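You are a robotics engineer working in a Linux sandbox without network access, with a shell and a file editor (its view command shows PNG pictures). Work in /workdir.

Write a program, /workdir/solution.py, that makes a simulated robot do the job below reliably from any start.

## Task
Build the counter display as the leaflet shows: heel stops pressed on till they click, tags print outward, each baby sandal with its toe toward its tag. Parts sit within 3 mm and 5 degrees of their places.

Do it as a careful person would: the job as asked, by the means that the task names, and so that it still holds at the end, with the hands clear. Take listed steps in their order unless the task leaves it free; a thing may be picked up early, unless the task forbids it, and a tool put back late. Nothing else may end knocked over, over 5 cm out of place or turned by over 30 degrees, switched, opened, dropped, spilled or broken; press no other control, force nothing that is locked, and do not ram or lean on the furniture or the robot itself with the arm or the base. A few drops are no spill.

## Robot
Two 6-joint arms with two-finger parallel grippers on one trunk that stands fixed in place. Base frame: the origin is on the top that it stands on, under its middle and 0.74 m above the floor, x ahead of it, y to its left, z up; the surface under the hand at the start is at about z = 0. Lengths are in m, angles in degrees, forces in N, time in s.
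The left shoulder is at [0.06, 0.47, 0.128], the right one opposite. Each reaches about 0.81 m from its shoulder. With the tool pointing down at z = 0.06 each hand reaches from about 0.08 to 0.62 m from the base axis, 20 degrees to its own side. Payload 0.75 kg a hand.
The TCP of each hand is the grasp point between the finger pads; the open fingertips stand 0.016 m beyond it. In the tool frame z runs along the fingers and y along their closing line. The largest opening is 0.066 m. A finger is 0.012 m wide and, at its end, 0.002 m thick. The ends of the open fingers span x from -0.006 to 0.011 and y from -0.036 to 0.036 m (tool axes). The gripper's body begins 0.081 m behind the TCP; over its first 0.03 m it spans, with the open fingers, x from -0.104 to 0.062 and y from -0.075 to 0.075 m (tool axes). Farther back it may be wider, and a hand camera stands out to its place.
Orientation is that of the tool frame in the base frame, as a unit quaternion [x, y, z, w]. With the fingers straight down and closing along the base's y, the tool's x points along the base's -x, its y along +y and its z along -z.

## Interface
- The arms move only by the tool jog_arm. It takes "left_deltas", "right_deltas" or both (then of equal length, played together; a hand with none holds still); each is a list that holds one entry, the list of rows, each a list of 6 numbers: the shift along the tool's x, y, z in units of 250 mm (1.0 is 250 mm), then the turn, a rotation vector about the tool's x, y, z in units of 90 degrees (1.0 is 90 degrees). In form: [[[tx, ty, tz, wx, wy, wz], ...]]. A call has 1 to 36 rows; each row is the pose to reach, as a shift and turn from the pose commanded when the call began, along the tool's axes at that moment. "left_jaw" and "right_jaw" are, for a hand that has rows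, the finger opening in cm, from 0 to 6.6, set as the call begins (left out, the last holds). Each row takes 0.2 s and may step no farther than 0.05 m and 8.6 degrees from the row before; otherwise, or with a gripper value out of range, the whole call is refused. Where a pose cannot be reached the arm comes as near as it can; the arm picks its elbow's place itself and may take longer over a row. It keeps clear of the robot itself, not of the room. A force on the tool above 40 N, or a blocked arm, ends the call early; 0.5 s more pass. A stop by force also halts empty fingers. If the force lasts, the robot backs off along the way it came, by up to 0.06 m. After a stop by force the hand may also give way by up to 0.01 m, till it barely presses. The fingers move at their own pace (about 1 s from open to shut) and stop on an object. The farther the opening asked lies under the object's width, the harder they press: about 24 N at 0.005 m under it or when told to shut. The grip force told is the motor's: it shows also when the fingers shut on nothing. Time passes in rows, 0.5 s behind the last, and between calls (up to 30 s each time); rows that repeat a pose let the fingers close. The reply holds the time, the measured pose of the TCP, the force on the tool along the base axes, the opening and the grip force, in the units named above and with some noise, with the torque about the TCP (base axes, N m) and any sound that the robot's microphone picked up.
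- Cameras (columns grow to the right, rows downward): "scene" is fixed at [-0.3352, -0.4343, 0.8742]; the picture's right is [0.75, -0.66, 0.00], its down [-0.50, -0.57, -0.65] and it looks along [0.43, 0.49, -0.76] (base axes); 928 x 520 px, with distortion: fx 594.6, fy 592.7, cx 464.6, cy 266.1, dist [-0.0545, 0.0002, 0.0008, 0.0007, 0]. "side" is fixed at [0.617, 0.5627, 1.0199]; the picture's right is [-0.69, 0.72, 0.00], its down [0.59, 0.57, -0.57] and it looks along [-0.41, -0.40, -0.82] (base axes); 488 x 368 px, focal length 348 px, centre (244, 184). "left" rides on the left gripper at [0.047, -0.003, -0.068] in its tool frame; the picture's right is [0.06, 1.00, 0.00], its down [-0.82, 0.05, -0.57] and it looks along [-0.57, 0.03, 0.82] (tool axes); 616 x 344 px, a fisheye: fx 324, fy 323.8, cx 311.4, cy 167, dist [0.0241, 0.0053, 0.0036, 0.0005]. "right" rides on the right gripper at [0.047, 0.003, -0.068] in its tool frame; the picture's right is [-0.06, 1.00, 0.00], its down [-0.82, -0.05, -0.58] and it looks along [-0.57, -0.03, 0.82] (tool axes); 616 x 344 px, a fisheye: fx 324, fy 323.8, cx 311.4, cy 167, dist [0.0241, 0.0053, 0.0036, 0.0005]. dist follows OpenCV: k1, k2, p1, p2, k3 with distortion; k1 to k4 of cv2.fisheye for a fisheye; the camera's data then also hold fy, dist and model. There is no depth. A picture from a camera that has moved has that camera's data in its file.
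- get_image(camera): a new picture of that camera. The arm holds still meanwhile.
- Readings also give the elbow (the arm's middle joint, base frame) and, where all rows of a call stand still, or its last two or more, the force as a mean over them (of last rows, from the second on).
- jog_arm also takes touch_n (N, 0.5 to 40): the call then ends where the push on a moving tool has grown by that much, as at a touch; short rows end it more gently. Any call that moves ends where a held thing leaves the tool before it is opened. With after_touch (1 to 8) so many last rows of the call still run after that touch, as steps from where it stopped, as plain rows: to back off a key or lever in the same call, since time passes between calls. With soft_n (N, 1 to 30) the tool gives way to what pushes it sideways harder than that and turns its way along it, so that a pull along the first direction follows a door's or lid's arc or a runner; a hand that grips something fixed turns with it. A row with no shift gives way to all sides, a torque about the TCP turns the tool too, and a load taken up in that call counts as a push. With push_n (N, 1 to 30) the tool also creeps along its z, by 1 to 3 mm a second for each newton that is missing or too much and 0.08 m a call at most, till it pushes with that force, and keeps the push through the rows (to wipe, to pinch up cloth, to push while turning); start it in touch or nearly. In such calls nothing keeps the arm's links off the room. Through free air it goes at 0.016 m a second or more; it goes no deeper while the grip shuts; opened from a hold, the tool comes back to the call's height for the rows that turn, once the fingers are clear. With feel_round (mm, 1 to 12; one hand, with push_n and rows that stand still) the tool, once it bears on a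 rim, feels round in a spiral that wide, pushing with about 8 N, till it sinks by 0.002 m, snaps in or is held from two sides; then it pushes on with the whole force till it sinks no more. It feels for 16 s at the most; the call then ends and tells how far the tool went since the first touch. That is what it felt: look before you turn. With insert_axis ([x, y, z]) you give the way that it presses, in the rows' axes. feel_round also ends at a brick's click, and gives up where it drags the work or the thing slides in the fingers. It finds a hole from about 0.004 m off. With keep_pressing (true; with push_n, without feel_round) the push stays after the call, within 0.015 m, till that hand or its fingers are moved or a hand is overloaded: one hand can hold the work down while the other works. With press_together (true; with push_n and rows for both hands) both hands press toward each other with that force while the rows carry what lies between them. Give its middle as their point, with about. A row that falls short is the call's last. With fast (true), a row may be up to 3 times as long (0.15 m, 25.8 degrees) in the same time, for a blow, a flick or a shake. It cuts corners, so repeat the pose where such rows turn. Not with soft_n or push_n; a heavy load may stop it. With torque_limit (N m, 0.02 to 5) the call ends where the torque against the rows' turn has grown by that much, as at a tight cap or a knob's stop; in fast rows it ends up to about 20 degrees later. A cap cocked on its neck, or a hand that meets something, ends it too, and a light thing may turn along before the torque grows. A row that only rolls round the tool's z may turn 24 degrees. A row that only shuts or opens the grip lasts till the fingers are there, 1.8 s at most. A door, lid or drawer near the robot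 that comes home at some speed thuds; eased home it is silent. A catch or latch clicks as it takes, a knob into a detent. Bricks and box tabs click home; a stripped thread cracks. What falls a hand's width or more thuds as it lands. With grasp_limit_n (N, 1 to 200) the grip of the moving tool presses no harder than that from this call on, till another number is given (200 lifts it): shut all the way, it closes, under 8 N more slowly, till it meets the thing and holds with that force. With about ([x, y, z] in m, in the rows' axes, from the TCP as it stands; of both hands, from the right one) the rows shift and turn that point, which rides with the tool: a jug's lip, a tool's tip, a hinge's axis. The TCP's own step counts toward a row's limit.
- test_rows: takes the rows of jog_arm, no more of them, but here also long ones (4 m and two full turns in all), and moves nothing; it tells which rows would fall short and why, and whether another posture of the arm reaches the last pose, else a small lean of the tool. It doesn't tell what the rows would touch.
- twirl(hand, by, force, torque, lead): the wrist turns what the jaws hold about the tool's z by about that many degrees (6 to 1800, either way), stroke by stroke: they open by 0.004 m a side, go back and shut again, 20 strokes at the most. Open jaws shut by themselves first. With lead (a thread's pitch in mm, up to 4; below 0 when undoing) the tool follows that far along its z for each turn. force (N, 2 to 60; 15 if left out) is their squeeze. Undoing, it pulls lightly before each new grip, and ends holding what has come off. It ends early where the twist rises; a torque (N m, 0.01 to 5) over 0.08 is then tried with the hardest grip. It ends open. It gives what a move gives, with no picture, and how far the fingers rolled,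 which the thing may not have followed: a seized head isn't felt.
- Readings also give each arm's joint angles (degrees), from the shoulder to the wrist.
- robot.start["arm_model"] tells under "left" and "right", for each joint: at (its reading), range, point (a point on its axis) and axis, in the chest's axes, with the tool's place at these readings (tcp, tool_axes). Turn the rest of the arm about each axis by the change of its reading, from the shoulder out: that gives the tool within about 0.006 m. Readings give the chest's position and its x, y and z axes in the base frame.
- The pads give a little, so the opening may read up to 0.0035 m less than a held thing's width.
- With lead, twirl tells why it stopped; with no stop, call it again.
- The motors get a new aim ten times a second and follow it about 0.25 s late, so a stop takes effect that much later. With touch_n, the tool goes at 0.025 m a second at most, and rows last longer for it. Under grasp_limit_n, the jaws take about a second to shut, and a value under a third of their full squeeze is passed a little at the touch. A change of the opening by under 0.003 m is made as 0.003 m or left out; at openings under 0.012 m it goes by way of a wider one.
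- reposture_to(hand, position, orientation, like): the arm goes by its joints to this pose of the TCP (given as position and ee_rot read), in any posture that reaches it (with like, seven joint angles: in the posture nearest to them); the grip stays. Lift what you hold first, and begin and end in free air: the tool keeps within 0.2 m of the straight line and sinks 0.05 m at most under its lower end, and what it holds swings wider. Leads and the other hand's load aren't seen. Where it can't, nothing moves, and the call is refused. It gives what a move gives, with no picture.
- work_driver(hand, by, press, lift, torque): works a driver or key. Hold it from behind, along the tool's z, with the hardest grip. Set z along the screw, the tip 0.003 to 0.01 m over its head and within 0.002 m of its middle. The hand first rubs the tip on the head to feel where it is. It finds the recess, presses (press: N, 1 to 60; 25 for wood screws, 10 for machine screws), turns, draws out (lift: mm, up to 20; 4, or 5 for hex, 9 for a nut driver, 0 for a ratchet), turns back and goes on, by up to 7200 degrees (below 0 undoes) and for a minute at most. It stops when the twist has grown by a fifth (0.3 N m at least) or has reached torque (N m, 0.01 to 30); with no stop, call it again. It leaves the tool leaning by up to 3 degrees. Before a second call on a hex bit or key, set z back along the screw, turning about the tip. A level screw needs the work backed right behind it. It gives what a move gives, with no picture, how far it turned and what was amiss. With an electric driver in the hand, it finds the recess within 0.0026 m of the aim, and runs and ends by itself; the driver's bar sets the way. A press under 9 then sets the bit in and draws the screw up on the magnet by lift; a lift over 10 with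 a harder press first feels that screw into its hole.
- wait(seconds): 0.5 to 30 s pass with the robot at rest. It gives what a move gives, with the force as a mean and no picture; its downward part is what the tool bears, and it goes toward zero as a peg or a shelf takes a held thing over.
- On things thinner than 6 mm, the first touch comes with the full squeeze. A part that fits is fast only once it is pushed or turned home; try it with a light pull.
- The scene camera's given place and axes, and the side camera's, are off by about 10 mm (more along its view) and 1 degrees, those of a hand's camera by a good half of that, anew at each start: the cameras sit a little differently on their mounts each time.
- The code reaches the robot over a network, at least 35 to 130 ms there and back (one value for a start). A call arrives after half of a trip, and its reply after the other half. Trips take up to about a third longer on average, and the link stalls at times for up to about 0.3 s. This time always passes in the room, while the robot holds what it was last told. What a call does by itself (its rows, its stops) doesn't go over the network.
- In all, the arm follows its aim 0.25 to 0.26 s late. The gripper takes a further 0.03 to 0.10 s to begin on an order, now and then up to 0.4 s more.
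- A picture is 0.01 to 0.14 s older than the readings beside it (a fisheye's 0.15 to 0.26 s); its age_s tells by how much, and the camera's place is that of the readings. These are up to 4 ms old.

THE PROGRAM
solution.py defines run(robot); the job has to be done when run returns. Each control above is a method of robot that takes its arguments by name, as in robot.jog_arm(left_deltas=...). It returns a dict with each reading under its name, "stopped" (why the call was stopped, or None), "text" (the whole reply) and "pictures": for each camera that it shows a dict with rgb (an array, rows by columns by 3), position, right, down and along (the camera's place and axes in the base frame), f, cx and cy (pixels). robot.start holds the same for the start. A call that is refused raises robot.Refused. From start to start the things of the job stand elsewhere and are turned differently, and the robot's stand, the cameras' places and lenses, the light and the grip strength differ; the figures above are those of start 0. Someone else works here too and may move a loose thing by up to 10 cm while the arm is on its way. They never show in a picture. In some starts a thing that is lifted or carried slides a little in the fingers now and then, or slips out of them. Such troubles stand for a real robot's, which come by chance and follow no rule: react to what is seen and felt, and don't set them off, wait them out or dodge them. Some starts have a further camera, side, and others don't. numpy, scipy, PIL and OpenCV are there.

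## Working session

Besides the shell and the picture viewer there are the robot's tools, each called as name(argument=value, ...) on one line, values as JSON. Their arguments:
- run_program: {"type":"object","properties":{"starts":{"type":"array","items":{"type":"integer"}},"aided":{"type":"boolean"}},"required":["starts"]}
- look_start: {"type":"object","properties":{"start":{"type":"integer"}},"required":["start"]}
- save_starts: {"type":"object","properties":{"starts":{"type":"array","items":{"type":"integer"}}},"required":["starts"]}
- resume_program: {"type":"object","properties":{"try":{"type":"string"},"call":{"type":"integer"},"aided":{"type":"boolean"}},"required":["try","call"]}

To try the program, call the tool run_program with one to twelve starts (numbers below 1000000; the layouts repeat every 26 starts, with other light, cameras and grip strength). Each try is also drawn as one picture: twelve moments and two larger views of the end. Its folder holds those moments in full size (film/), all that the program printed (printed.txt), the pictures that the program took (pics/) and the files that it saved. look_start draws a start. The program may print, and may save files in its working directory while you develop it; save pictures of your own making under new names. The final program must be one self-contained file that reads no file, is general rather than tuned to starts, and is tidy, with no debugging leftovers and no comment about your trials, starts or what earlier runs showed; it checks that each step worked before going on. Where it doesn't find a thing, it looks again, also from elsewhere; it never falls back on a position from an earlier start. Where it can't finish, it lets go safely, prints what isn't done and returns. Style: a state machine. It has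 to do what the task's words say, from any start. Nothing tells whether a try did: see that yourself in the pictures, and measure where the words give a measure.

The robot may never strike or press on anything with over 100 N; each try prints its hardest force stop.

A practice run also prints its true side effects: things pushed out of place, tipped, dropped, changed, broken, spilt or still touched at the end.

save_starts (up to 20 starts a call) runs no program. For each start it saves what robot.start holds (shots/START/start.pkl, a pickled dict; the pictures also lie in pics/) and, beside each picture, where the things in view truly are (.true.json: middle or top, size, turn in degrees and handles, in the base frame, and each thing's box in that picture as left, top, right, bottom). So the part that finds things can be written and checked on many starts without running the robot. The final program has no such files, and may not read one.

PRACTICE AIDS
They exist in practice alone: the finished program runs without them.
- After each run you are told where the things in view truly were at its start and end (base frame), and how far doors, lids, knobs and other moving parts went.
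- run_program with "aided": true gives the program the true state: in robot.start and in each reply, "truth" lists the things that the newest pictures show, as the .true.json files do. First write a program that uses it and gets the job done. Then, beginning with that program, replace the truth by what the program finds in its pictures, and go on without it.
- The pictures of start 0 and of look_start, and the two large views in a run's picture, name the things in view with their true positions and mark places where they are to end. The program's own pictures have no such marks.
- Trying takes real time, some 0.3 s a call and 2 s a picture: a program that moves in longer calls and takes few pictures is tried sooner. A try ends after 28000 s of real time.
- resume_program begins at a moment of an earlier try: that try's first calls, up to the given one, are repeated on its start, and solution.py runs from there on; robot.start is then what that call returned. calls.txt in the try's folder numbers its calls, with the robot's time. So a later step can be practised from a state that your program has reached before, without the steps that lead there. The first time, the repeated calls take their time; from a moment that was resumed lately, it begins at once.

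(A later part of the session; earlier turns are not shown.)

View /workdir/v/ends.png

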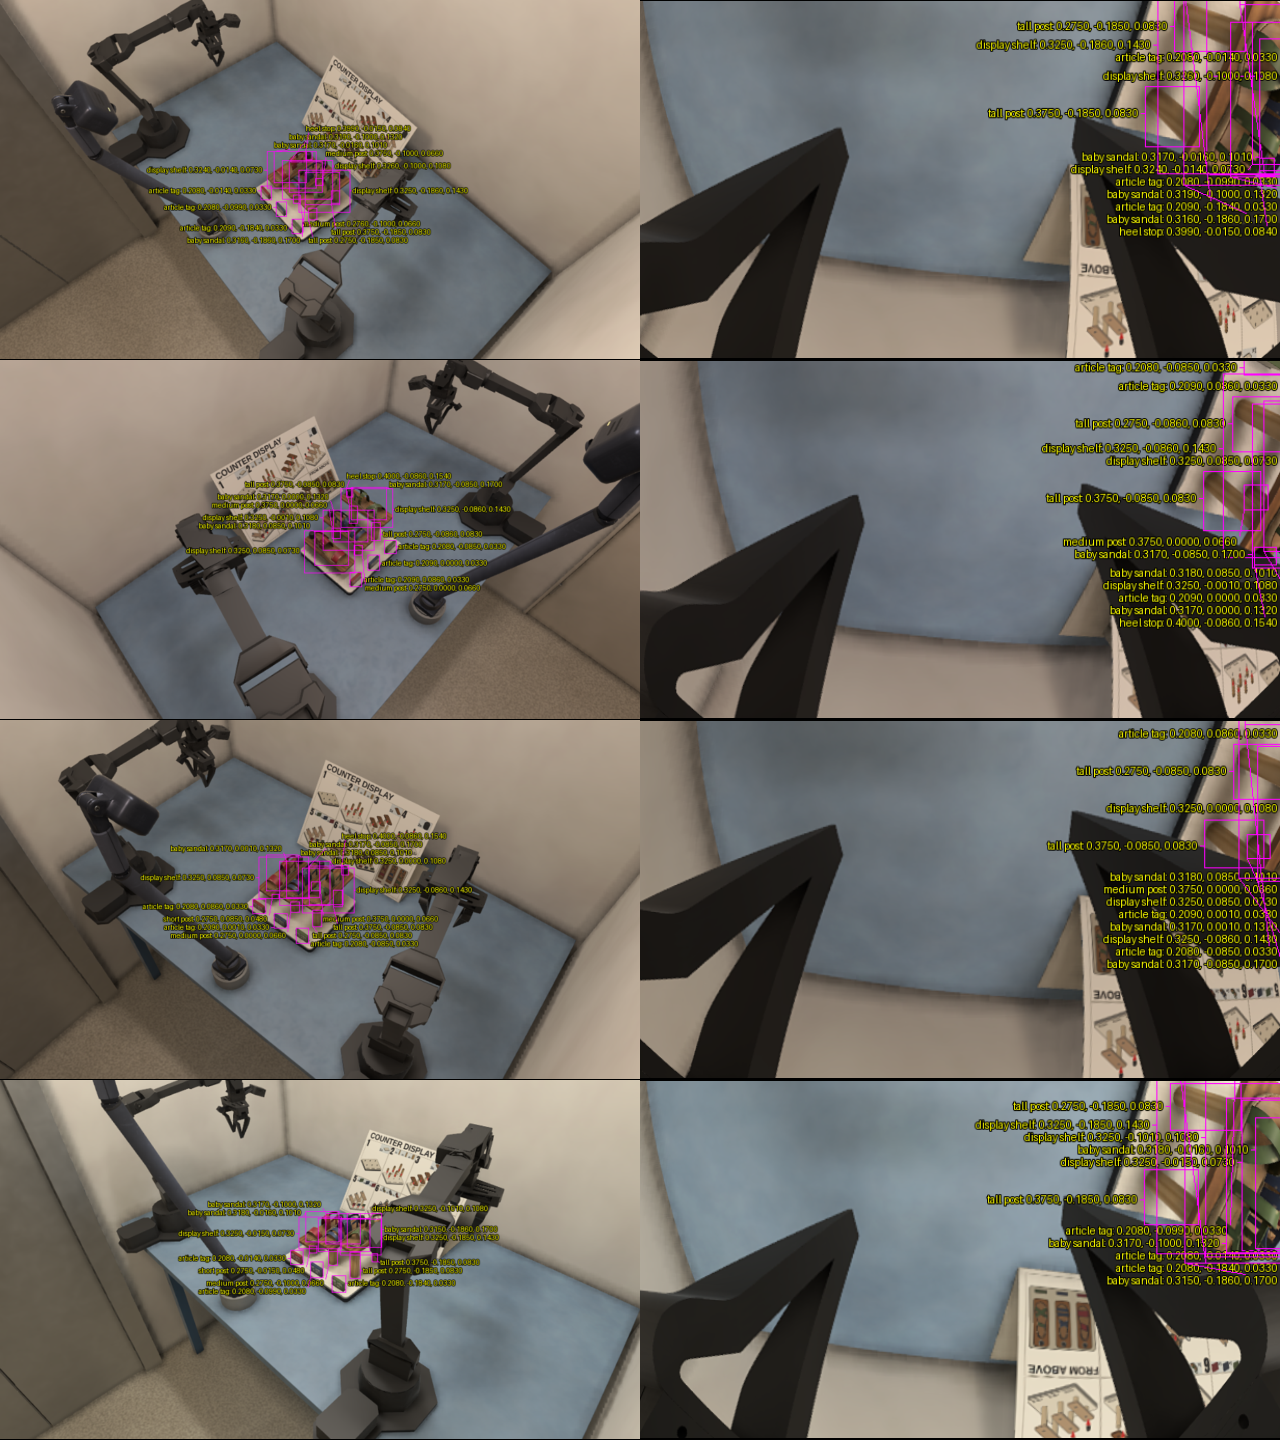

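```bash
cd /workdir && ls && wc -l src/*.py && diff -rq src src_029
```

```text
ba1.pkl
build.py
cp.py
dev
e1.py
e2.py
e3.py
e4.py
e5.py
e6.py
ed.py
fits.py
lib.py
mont.py
old
pics
plates.pkl
recal.py
replay.py
rp.py
runs
shots
solution.py
src
src_012
src_016
src_019
src_020
src_022
src_024
src_025
src_026
src_027
src_029
src_brace
start0
t1.py
t10.py
t11.py
t12.py
t13.py
t14.py
t15.py
t16.py
t17.py
t18.py
t2.py
t20.py
t21.py
t22.py
t23.py
t24.py
t25.py
t26.py
t27.py
t28.py
t29.py
t3.py
t30.py
t31.py
t32.py
t33.py
t34.py
t35.py
t36.py
t37.py
t38.py
t39.py
t4.py
t40.py
t41.py
t42.py
t43.py
t44.py
t5.py
t50.py
t51.py
t52.py
t53.py
t54.py
t55.py
t56.py
t57.py
t58.py
t59.py
t6.py
t60.py
t61.py
t7.py
t8.py
t9.py
tr.sh
v
   155 src/a_base.py
   132 src/b_space.py
   241 src/c_view.py
   319 src/d_parts.py
   223 src/e_arm.py
   102 src/f_route.py
   155 src/g_calibration.py
   104 src/h_room.py
   190 src/i_finding.py
   246 src/j_planning.py
   622 src/z_job.py
  2489 total
```

```bash
cd /workdir && cat src/a_base.py src/b_space.py
```

```text
"""Builds the counter display: posts, shelves, heel stops, tags and sandals, in the leaflet's order.

Poses are 4x4 matrices in the base frame, in metres and radians. The hand cameras first calibrate both
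arms on the base plate. Every part is then located, checked in the hand and checked at its place by
fitting its outline to the edges in a picture.
"""
import itertools
from collections import namedtuple
from functools import cache, partial

import cv2
import numpy as np
from scipy.interpolate import CubicSpline
from scipy.spatial import cKDTree
from scipy.spatial.transform import Rotation

MM = 1e-3
DEG = np.pi / 180
X, Y, Z = np.eye(3)


# ---------------------------------------------------------------- geometry

def pose(place=(0, 0, 0), turn=None):
    T = np.eye(4)
    T[:3, 3] = place
    if turn is not None:
        T[:3, :3] = turn
    return T


def rot_x(a):
    c, s = np.cos(a), np.sin(a)
    return np.array([[1, 0, 0], [0, c, -s], [0, s, c]])


def rot_y(a):
    c, s = np.cos(a), np.sin(a)
    return np.array([[c, 0, s], [0, 1, 0], [-s, 0, c]])


def rot_z(a):
    c, s = np.cos(a), np.sin(a)
    return np.array([[c, -s, 0], [s, c, 0], [0, 0, 1]])


def rot(vector):
    return cv2.Rodrigues(np.array(vector, float))[0]


def rotvec(R):
    return Rotation.from_matrix(R).as_rotvec()


def inverse(T):
    return pose(-T[:3, :3].T @ T[:3, 3], T[:3, :3].T)


def apply(T, points):
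    return np.asarray(points) @ T[:3, :3].T + T[:3, 3]


def shifted(T, by):
    moved = np.array(T)
    moved[..., :3, 3] += by
    return moved


def nudged(T, step):
    """T moved by step[:3] and turned about its own origin by step[3:], both along the outer axes."""
    return pose(T[:3, 3] + step[:3], rot(step[3:]) @ T[:3, :3])


def difference(A, B):
    """The step that nudges B into A."""
    return np.r_[A[:3, 3] - B[:3, 3], rotvec(A[:3, :3] @ B[:3, :3].T)]


def is_within(A, B, shift, turn):
    step = difference(A, B)
    return norm(step[:3]) < shift and norm(step[3:]) < turn


def heading(T):
    return np.arctan2(T[1, 0], T[0, 0])


def norm(v):
    return np.linalg.norm(v, axis=-1)


def unit(v):
    return v / (norm(v)[..., None] + 1e-12)


def wrap(a):
    return (a + np.pi) % (2 * np.pi) - np.pi


def line(a, b, n):
    return np.linspace(np.array(a, float), np.array(b, float), n)


def spread(shift, turn, axes=None):
    """The information matrix of a pose known to these deviations along the given axes."""
    A = np.kron(np.eye(2), np.eye(3) if axes is None else axes)
    sigma = np.r_[np.broadcast_to(shift, 3), np.broadcast_to(turn, 3)]
    return A @ np.diag(sigma ** -2.0) @ A.T


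# ---------------------------------------------------------------- kinematics

UPPER_ARM, ELBOW_SET, FOREARM, HAND_LENGTH = np.hypot(0.3, 0.05955), np.arctan2(0.05955, 0.3), 0.3, 0.1997
JOINT_LOW = np.array([-100, -98, 21, -100, 12, -170]) * DEG
JOINT_HIGH = np.array([130, 66, 172, 100, 122, 170]) * DEG
DOWN = np.diag([-1.0, 1.0, -1.0])


class Chain:
    """One arm's joints. side is 1 for the right arm and -1 for the left."""

    def __init__(self, side):
        self.side = side
        self.shoulder = np.array([0.06, -side * 0.47, 0.128])

    def frames(self, q):
        """The frames of the upper arm, the forearm and the tool, each with its z along the link."""
        s = self.side
        turret = rot_z(s * q[0])
        upper = pose(self.shoulder, turret @ rot_y(q[1]))
        elbow = self.shoulder + turret @ rot_y(q[1] + ELBOW_SET)[:, 2] * UPPER_ARM
        fore = pose(elbow, turret @ rot_y(q[1] + q[2]) @ rot_z(s * q[3]))
        R = fore[:3, :3] @ rot_y(q[4]) @ rot_z(s * q[5])
        return upper, fore, pose(elbow + FOREARM * fore[:3, 2] + HAND_LENGTH * R[:, 2], R)

    def tool(self, q):
        return self.frames(q)[2]

    def jacobian(self, q):
        return np.array([difference(self.tool(q + step), self.tool(q)) for step in 1e-5 * np.eye(6)]).T / 1e-5

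    def solve(self, T):
        """The elbow-up joint angles for a tool pose or a stack of them; not a number beyond the arm's length."""
        s = self.side
        x, y, z = np.moveaxis(T[..., :3, 3] - HAND_LENGTH * T[..., :3, 2] - self.shoulder, -1, 0)
        c = (x * x + y * y + z * z - UPPER_ARM ** 2 - FOREARM ** 2) / (2 * UPPER_ARM * FOREARM)
        turn, bend = np.arctan2(y, x), np.arccos(np.where(abs(c) > 1, np.nan, c))
        lean = np.arctan2(np.hypot(x, y), z) - np.arctan2(FOREARM * np.sin(bend), UPPER_ARM + FOREARM * c)
        cos_t, sin_t, cos_p, sin_p = (f(a)[..., None] for a in (turn, lean + bend) for f in (np.cos, np.sin))
        outward, across = cos_t * T[..., 0, :3] + sin_t * T[..., 1, :3], cos_t * T[..., 1, :3] - sin_t * T[..., 0, :3]
        under, along = cos_p * outward - sin_p * T[..., 2, :3], sin_p * outward + cos_p * T[..., 2, :3]
        return np.stack([s * turn, lean - ELBOW_SET, bend + ELBOW_SET, s * np.arctan2(across[..., 2], under[..., 2]),
                         np.arccos(np.clip(along[..., 2], -1, 1)), s * np.arctan2(along[..., 1], -along[..., 0])], -1)


# ---------------------------------------------------------------- solids and the robot's shape

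Solid = namedtuple("Solid", "T half round")


def box(low, high):
    low, high = np.array(low, float), np.array(high, float)
    return Solid(pose((low + high) / 2), (high - low) / 2, False)


def cylinder(radius, bottom, top, x=0.0, y=0.0):
    return Solid(pose((x, y, (bottom + top) / 2)), np.array([radius, radius, (top - bottom) / 2]), True)


def rod(a, b, radius):
    along = unit(b - a)
    across = unit(np.cross(along, Y if abs(along[1]) < 0.9 else X))
    return Solid(pose((a + b) / 2, np.c_[across, np.cross(along, across), along]),
                 np.array([radius, radius, norm(b - a) / 2]), True)


def placed(T, solids):
    return [solid._replace(T=T @ solid.T) for solid in solids]


def skin(solid, step):
    """Points on a solid's surface, about a step apart."""
    axes = [np.linspace(-h, h, int(np.ceil(2 * h / step)) + 1) for h in solid.half]
    grid = np.stack(np.meshgrid(*axes, indexing="ij"), -1).reshape(-1, 3)
    grid = grid[np.isclose(abs(grid), solid.half).any(1)]
    if solid.round:
        grid[:, :2] *= (abs(grid[:, :2]).max(1) / (norm(grid[:, :2]) + 1e-9))[:, None]
    return apply(solid.T, grid)


class Space:
    """A set of boxes and cylinders that can be asked for distances and lines of sight."""

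    SLABS = np.array([X, Y, Z, unit(X + Y), unit(X - Y)])

    def __init__(self, solids):
        self.solids = list(solids)
        self.centre = np.array([s.T[:3, 3] for s in self.solids]).reshape(-1, 3)
        self.axes = np.array([s.T[:3, :3] for s in self.solids]).reshape(-1, 3, 3)
        self.half = np.array([s.half for s in self.solids]).reshape(-1, 3)
        self.round = np.array([s.round for s in self.solids], bool)

    def __add__(self, solids):
        return Space(self.solids + list(solids))

    def distances(self, points, which=slice(None)):
        local = (points[None] - self.centre[which, None]) @ self.axes[which]
        half, is_round = self.half[which, None], self.round[which]
        d = abs(local) - half
        d[is_round, :, 0] = np.hypot(local[is_round, :, 0], local[is_round, :, 1]) - half[is_round, :, 0]
        d[is_round, :, 1] = -1
        return norm(np.maximum(d, 0)) + np.minimum(d.max(-1), 0)

    def gaps(self, points, limit):
        """The least distance of the points from each solid, told only up to the limit."""
        middle, gaps = points.mean(0), np.full(len(self.solids), limit)
        near = self.distances(middle[None])[:, 0] < norm(points - middle).max() + limit
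        gaps[near] = self.distances(points, near).min(1, initial=limit)
        return gaps

    def gap(self, points, limit=0.03):
        return self.gaps(points, limit).min(initial=limit)

    def depth(self, eye, rays, slack=0.0):
        """How far each ray runs from the eye before it meets a solid, grown by the slack."""
        start = ((eye - self.centre)[:, None] @ self.axes) @ self.SLABS.T
        way = (rays[None] @ self.axes) @ self.SLABS.T
        way[abs(way) < 1e-9] = 1e-9
        corners = np.where(self.round, self.half[:, 0], 1e3)
        width = np.c_[self.half, corners, corners][:, None] + slack
        a, b = (-width - start) / way, (width - start) / way
        enter, leave = np.minimum(a, b).max(-1), np.maximum(a, b).min(-1)
        return np.where((enter < leave) & (enter > 0), enter, 9.0).min(0, initial=9.0)

    def hides(self, eye, points):
        return self.depth(eye, unit(points - eye), MM) < norm(points - eye) - 6 * MM


FULL_OPENING = 0.066
FINGERTIP = 0.016
# Sections through a finger: z, then the least and greatest x and y, with y counted from the gripping face.
FINGER_SECTIONS = np.array([[-81, -32, 28, 5, 42], [-68, -32, 28, 5, 34], [-40, -23, 23, 4, 31],
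                            [-25, -17, 17, 3, 20], [0, -8, 11.5, 0, 9], [16, -6, 9, 0, 2.5]]) * MM
PALM = [box((-0.04, -0.075, -0.112), (0.04, 0.075, -0.081)), box((-0.104, -0.035, -0.125), (-0.04, 0.035, -0.081)),
        box((0.04, -0.018, -0.112), (0.062, 0.018, -0.066)), box((-0.035, -0.035, -0.215), (0.035, 0.035, -0.112))]


def finger_skin():
    points = []
    for z in np.r_[np.arange(16, -24, -4), np.arange(-24, -81, -8)] * MM:
        x0, x1, y0, y1 = (np.interp(z, FINGER_SECTIONS[:, 0], column) for column in FINGER_SECTIONS.T[1:])
        points += [(x, y, z) for x in np.linspace(x0, x1, 4) for y in (y0, y1)]
        points += [(x, (y0 + y1) / 2, z) for x in (x0, x1)]
    return np.array(points)


FINGER_SKIN = finger_skin()
PALM_SKIN = np.vstack([skin(solid, step) for solid, step in zip(PALM, (0.016, 0.016, 0.014, 0.035))])


def fingers_skin(opening):
    one = FINGER_SKIN + Y * opening / 2
    return np.vstack([one, one * [1, -1, 1]])


def link_solids(frames):
    """The upper arm, the forearm and the hand."""
    upper, fore, tool = frames
    return (placed(upper, [box((-0.03, -0.035, -0.03), (0.08, 0.035, 0.335))])
            + placed(fore, [box((-0.035, -0.045, -0.03), (0.035, 0.045, FOREARM + 0.03))])
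            + placed(tool, PALM + [box((-0.03, -0.07, -0.081), (0.03, 0.07, FINGERTIP))]))


def trunk_solids():
    solids = [cylinder(0.051, 0, 0.09), rod(np.array([0, 0, 0.07]), np.array([-0.165, 0, 0.565]), 0.03),
              box((-0.19, -0.07, 0.55), (-0.03, 0.07, 0.75))]
    for y in (0.47, -0.47):
        solids += [placed(pose((0.06, y, 0), rot_z(turn * DEG)), [box((-0.104, -0.043, 0), (0.104, 0.043, 0.02))])[0] for turn in range(0, 180, 45)]
        solids += [cylinder(0.075, 0, 0.085, 0.06, y), cylinder(0.05, 0, 0.16, 0.06, y),
                   box((-0.14, y - 0.1, 0), (0, y + 0.1, 0.06))]
    return solids


TRUNK = trunk_solids()
TABLE = box((-1, -1.5, -0.2), (1.5, 1.5, 0))
```

```bash
cd /workdir && cat src/z_job.py | head -330
```

```text
# ---------------------------------------------------------------- the job

SEEN_BEFORE = spread([4 * MM, 4 * MM, 1.2 * MM], np.array([0.25, 0.25, 4]) * DEG)
IN_DISPLAY = spread([1.5 * MM, 1.5 * MM, 1.2 * MM], np.array([0.15, 0.15, 0.4]) * DEG)
AS_IT_IS = spread(0.2 * MM, 0.2 * DEG)
ENTRY_SHIFTS = 0.9 * MM * np.array([0 * X, 0 * X, 0 * X, X, -X, Y, -Y])
LIGHT_GRIP, FULL_GRIP = 1.0, 200.0
MOST_TROUBLES, MOST_STATES = 16, 700


class Job:
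    """The state machine: each state is a method that returns the next one."""

    def __init__(self, robot):
        self.arms = [Arm(robot, name) for name in ("left", "right")]
        self.calibration, self.room, self.steps = Calibration(self.arms), Room(self.arms), leaflet_steps()
        self.seats = sum(self.steps, [])
        self.things, self.views, self.unconfirmed, self.parked = [], [], [], set()
        self.plate = self.seat = self.move = self.hold = self.goal = self.spot = None
        self.arm, self.is_in_doubt = self.arms[0], False
        self.entries = self.searches = self.troubles = 0

    # ------------------------------------------------------------ what is where

    def other(self, arm):
        return self.arms[arm is self.arms[0]]

    def parking(self, arm):
        return arm.joints(perch(arm, 12 * DEG, 0.28, 0.28))

    def furniture(self):
        return TRUNK + self.room.solids()

    def missing(self):
        kinds = [seat.kind for seat in self.seats]
        for thing in self.things:
            kinds.remove(thing.kind)
        return kinds

    def others(self, thing):
        """The parts apart from this one, and apart from a heel stop that travels with its shelf."""
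        return [other for other in self.things if other is not thing and not other.is_riding()]

    def space(self, arm, without=None):
        """Everything that an arm could run into."""
        other = self.other(arm)
        return space_of(self.others(without), self.furniture() + link_solids(other.frames(other.q)) + [TABLE]
                        + ([] if self.plate is None else placed(self.plate, PLATE_SOLIDS)))

    def occluders(self, view, without=None):
        return space_of(self.others(without), view.robot_shape + self.room.leaflet_solids())

    def planner(self, thing, others=None, ahead=()):
        fixed = {arm: self.furniture() + link_solids(self.other(arm).frames(self.parking(self.other(arm)))) for arm in self.arms}
        return Planner(self.arms, thing, [other for other in others or self.others(thing) if other is not thing], fixed, self.plate, ahead)

    def put_in_seat(self, thing, seat):
        thing.T, thing.seat, seat.thing = seat.pose(self.plate), seat, thing

    def unseat(self, thing):
        if thing.seat is not None:
            thing.seat.thing, thing.seat = None, None

    # ------------------------------------------------------------ getting about

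    def high_router(self, arm):
        """Routes that stay above any part, seen or not."""
        return Router(arm, self.space(arm) + [PARTS_ZONE], arm.opening)

    def go_high(self, arm, q):
        """Takes an empty hand to these joint angles over the top of everything; tells whether there was a way."""
        router, ways = self.high_router(arm), []
        is_high = router.gap(arm.q) > 0.01
        if not is_high:
            ways = Router(arm, self.space(arm), arm.opening).ways_out(arm.q)[1:]
            ways.sort(key=lambda way: (-min(router.gap(way[-1]), 0.025), len(way)))
        for way in ways[:2] + [[arm.q]]:
            rest = router.route(way[-1], q)
            if rest is not None:
                self.parked.discard(arm)
                self.arm = arm
                arm.follow(way[1:] + rest, FULL_OPENING if is_high else None)
                return True
        return False

    def park(self, arm):
        if arm not in self.parked and not self.go_high(arm, self.parking(arm)):
            raise Hitch(f"the {arm.name} arm finds no way to its parking place")
        self.parked.add(arm)

    def go_to(self, arm, T, opening, shunned=()):
        """Takes an empty hand to a pose among the parts, with the other arm out of the way."""
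        self.park(self.other(arm))
        self.parked.discard(arm)
        self.arm, q = arm, arm.joints(T)
        for more in (shunned, ()) if q is not None else ():
            path = Router(arm, self.space(arm) + more, max(arm.opening, opening)).route(arm.q, q)
            if path is not None:
                return arm.follow(path, opening)
        raise Hitch(f"the {arm.name} arm finds no way there")

    def carry_route(self, start, place, hold):
        """The joint waypoints that take the part of the present move to just over a berth, or None."""
        arm, thing = place.arm, self.move.thing
        q = arm.joints(shifted(place.part @ inverse(hold), Z * place.rise))
        router = Router(arm, self.space(arm, thing), place.grip.width, apply(hold, part_skin(thing.kind)))
        return None if q is None else router.route(start, q)

    # ------------------------------------------------------------ looking

    def look(self, arm):
        view, other = arm.look(), self.other(arm)
        view.robot_shape = TRUNK + link_solids(other.frames(other.q)) + link_solids(arm.frames(arm.q))[:2]
        note_view(view)  # dev
        return view

    def sight_plate(self, arm):
        view = self.look(arm)
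        self.views.append(view)
        if sum(s.arm is arm and not s.of_plate for s in self.calibration.sightings) < 3:
            self.calibration.see_fingers(view)
        seen = self.calibration.see_plate(view, Space(view.robot_shape))
        self.plate = self.calibration.plate
        return seen

    def lookout(self, arm, options, centre, radius):
        """Goes to the option that best shows what is still unseen within a circle; tells whether one was worth it."""
        spots, worth = self.room.wanted(self.plate)
        worth = worth * np.where(spots[:, 1] * arm.chain.side < 0.1, 1.0, 0.2) * (norm(spots - centre) < radius)
        router, hiding = self.high_router(arm), space_of([thing for thing in self.things if thing.seat], TRUNK + self.room.leaflet_solids())
        gains = [(worth @ shown(arm, q, spots, hiding)) / (1 + 0.15 * abs(q - arm.q).max()) for q in options]
        for k in np.argsort(gains)[::-1]:
            if gains[k] > 12 and router.gap(options[k]) > 0.025 and self.go_high(arm, options[k]):
                del options[k]
                return True
        return False

    def confirm(self, thing, view, prior=SEEN_BEFORE):
        """Corrects a part's pose by a close view; tells whether the part is there."""
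        occluders = self.occluders(view, thing) + placed(self.plate, PLATE_SOLIDS[:1])
        fit = best_fit(view, thing.kind.outline, [thing.T], prior, 16, occluders, thing.kind.roughness)
        note_fit("confirm", view, thing.kind.outline, fit, thing.T)  # dev
        painted, in_view = paint_share(thing.kind, fit.T, [view], occluders)
        is_plain = support(fit) > 0.85 and fit.matched > 22
        there = is_plain or (support(fit) > 0.85 * thing.kind.least_support and (painted > thing.kind.least_paint / 2 or in_view == 0))
        if there:
            thing.T = fit.T
        return there

    def is_holding(self):
        return self.hold is not None and self.arm.opening > self.move.pick.grip.width - 0.007

    def see_hold(self, view):
        """Measures how the part lies in the fingers; tells how well the picture bears that out."""
        thing, kind = self.move.thing, self.move.thing.kind
        if not self.is_holding():
            raise Trouble(f"the {kind.name} has left the fingers")
        prior = spread(np.array([3, 0.4, 3]) * MM, np.array([0.5, 10 if kind.swings else 4, 0.5]) * DEG, view.tool[:3, :3])
        outline = partial(in_frame, kind.held_outline, self.hold)
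        fit = best_fit(view, outline, [view.tool], prior, 24, roughness=kind.roughness)
        if support(fit) < 0.75:
            starts = [view.tool @ pose((x * 0.004, 0, z * 0.004), rot_y(a * 7 * DEG)) for x, z, a in np.r_[np.eye(3), -np.eye(3)]]
            starts += [view.tool @ pose(self.hold[:3, 2] * lift, rot_y(swing)) for swing in kind.swings for lift in (0.002, 0.005)]
            fit = best_fit(view, outline, [view.tool] + starts, prior, 24, roughness=kind.roughness)
        unchanged = fit_outline([view], outline, view.tool, AS_IT_IS, (2,), roughness=kind.roughness, lenient=True)
        is_credible = (is_within(fit.T, view.tool, 1.2 * MM, 1.5 * DEG) or is_clearly_better(fit, unchanged)
                       or (self.entries > 0 and fit.matched > unchanged.matched + 1))
        note_fit("hold %s %.0f" % ("+" if is_credible else "-", unchanged.matched), view, outline, fit, view.tool, True)  # dev
        if support(fit) > 0.35 and is_credible:
            self.hold = inverse(view.tool) @ fit.T @ self.hold
        thing.T = view.tool @ self.hold
        return support(fit)

    def see_seat(self, view, seat):
        """Where a seat is, as this view shows it."""
        outline, T, base = plate_outline, self.plate, None
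        if seat.base is not None:
            outline, T, base = SHELF.seated_outline, seat.base.pose(self.plate), seat.base.thing
        fit = best_fit(view, outline, [T], IN_DISPLAY, 12, self.occluders(view, base))
        note_fit("seat", view, outline, fit, T)  # dev
        is_seen = fit.matched > 10 and support(fit) > 0.45
        is_odd = not is_within(fit.T, T, 3.5 * MM, 2 * DEG) if is_seen else fit.expected > 30 and support(fit) < 0.3
        if is_odd and seat.doubts < 2:
            seat.doubts += 1
            raise Trouble(f"the place for the {seat.name} does not look as it should")
        if is_seen:
            seat.seen_off[view.arm] = fit.T @ inverse(T)
        return seat.seen_off.get(view.arm, pose()) @ T @ seat.place

    def verify(self, seat, view):
        """Checks in a view that a part sits in its seat; a part that lies off it is to be placed again."""
        thing, T = seat.thing, self.see_seat(view, seat)
        kind, occluders = thing.kind, self.occluders(view, thing) + placed(self.plate, PLATE_SOLIDS[:1])
        fit = best_fit(view, kind.seated_outline, [T @ slip for slip in kind.slips], kind.just_placed, 12, occluders, kind.roughness)
        note_fit("verify " + kind.name, view, kind.seated_outline, fit, T)  # dev
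        painted, in_view = paint_share(kind, fit.T, [view], occluders)
        if in_view > 0.4 and painted < kind.least_paint / 3 and support(fit) < 0.4:
            raise Trouble(f"the {seat.name} is not there")
        if fit.matched > 12 and merit(kind, fit) > 0:
            thing.T = fit.T
            thing.weigh_mark(view, occluders)
            if thing.sits_well(T) or thing.has_clicked:
                self.put_in_seat(thing, seat)
            else:
                print(f"The {seat.name} sits badly and is placed again.")
                self.unseat(thing)

    # ------------------------------------------------------------ states: getting to know the table

    def calibrate(self):
        for arm in self.arms:
            self.park(self.other(arm))
            for bearing, radius, z, tilt in ((62, 0.36, 0.3, 0), (64, 0.48, 0.28, -10), (45, 0.36, 0.3, 0), (75, 0.4, 0.3, 0)):
                q = arm.joints(perch(arm, bearing * DEG, radius, z, tilt * DEG))
                if q is not None and self.go_high(arm, q) and self.sight_plate(arm):
                    break
            else:
                raise Trouble("the plate is not in sight")
            for q in in_order(arm.aim, self.calibration.best_viewpoints(arm, self.high_router(arm), 6)):
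                if self.go_high(arm, q):
                    self.sight_plate(arm)
            self.room.redraw(self.views)
            options = lookouts(arm)
            for _ in range(10):
                self.room.find_leaflet(self.plate)
                if not self.lookout(arm, options, np.zeros(3), np.inf):
                    break
                self.sight_plate(arm)
                self.room.add(self.views[-1])
        return self.take_stock

    def take_stock(self):
        self.room.redraw(self.views)
        self.room.find_leaflet(self.plate)
        fixed = TRUNK + self.room.leaflet_solids() + placed(self.plate, PLATE_SOLIDS[:1])
        self.things += find_parts(self.views, self.missing(), self.things, fixed)
        note("stock", "missing", [k.name for k in self.missing()], "plate", show(self.plate), len(self.views))  # dev
        return self.choose

    def search(self):
        """Looks over the table afresh, in ever wider circles round the trouble spot, until every part is accounted for.

        As long as no part gets placed, each search takes more pictures than the last before it trusts them."""
        self.views, self.is_in_doubt, self.searches = [], False, self.searches + 1
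        self.room.covered[:] = 0
        for radius in (0.15, 0.35, np.inf):
            for arm in sorted(self.arms, key=lambda arm: norm(arm.chain.shoulder - self.spot)):
                options, before = lookouts(arm), len(self.views)
                self.park(self.other(arm))
                while len(self.views) < before + 8 and self.lookout(arm, options, self.spot, radius):
                    self.views.append(self.look(arm))
                    self.room.add(self.views[-1])
                if len(self.views) > max(before, 7 * (self.searches - 1)) and self.review():
                    return self.choose
        if len(self.views) <= 7 * (self.searches - 1):
            self.review()
        return self.choose

    def review(self):
        """Brings the plate and the parts up to date by the newest views; tells whether all parts are known."""
        self.follow_plate()
        if self.room.leaflet is None:
            self.room.find_leaflet(self.plate)
        fixed = TRUNK + self.room.leaflet_solids() + placed(self.plate, PLATE_SOLIDS[:1])
        for thing in self.others(None):
            if not is_still_there(thing, self.views, space_of(self.others(thing), fixed)):
                note("gone", thing.kind.name, show(thing.T))  # dev
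                self.unseat(thing)
                self.things.remove(thing)
        for seat, above in zip(self.steps[1], self.steps[-1]):
            if seat.thing is not None and above.thing is None:
                for view in best_views(self.views, seat.thing.middle(), space_of(self.others(seat.thing), fixed), 1):
                    self.verify(seat, view)
        for seat in self.seats:
            if seat.thing is None and seat.kind in self.missing() and norm((seat.pose(self.plate)[:3, 3] - self.spot)[:2]) < 0.06:
                self.find_at_seat(seat, space_of(self.things, fixed))
        shelves = [thing.solids()[0] for thing in self.things if thing.kind is SHELF]
        for ground in [TABLE] + placed(self.plate, PLATE_SOLIDS[:1]) + shelves:
            if self.missing() and (ground is TABLE or len(self.views) > 2):
                found = find_parts(self.views, self.missing(), self.things, fixed, ground, fallen=True)
                note("found", [(t.kind.name, show(t.T)) for t in found])  # dev
                self.things += found
        return not self.missing()

    def find_at_seat(self, seat, occluders):
        """Takes note of a part that has fallen into its seat or onto it, so that it is placed afresh."""
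        thing = find_near(self.views, seat.kind, seat.pose(self.plate), occluders)
        note("at seat", seat.name, thing and show(thing.T))  # dev
        if thing is not None:
            self.things.append(thing)
            for view in self.views:
                thing.weigh_mark(view, occluders + view.robot_shape)

    def follow_plate(self):
        """Takes the display along if the views show that its plate has been moved."""
        for view in best_views(self.views, self.plate[:3, 3], Space(TRUNK), 1):
            occluders = self.occluders(view)
            fit = best_fit(view, plate_outline, [self.plate], SEEN_BEFORE, 12, occluders)
            if support(fit) < 0.5:
                fit = best_fit(view, plate_outline, [self.plate] + plate_guesses(view)[:8], SEEN_BEFORE, 20, Space(view.robot_shape))
            note_fit("plate", view, plate_outline, fit, self.plate)  # dev
            if fit.matched > 50 and support(fit) > 0.5 and not is_within(fit.T, self.plate, 2.5 * MM, DEG):
                self.plate = pose(fit.T[:3, 3] * [1, 1, 0], rot_z(heading(fit.T)))
                for seat in self.seats:
                    if seat.thing is not None:
                        seat.thing.T = seat.pose(self.plate)

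    # ------------------------------------------------------------ states: moving one part

    def choose(self):
        checkpoint(self)  # dev
        self.move, self.entries = None, 0
        if self.troubles >= MOST_TROUBLES:
            return self.finish
        if self.is_in_doubt:
            return self.search
        step = next((step for step in self.steps if not all(seat.is_done() for seat in step)), None)
        if step is None:
            return self.inspect
        for self.seat in step:
            if self.seat.thing is not None and not self.seat.is_done():
                return self.press_home
        for self.seat in self.seats[self.seats.index(step[-1]) + 1:]:
            self.move = self.early_move(self.seat)
            if self.move is not None:
                return self.approach
        for self.seat in (seat for seat in step if seat.thing is None):
            self.move = self.best_move(self.seat)
            if self.move is not None:
                return self.study if self.move.thing.needs_study() else self.approach
```

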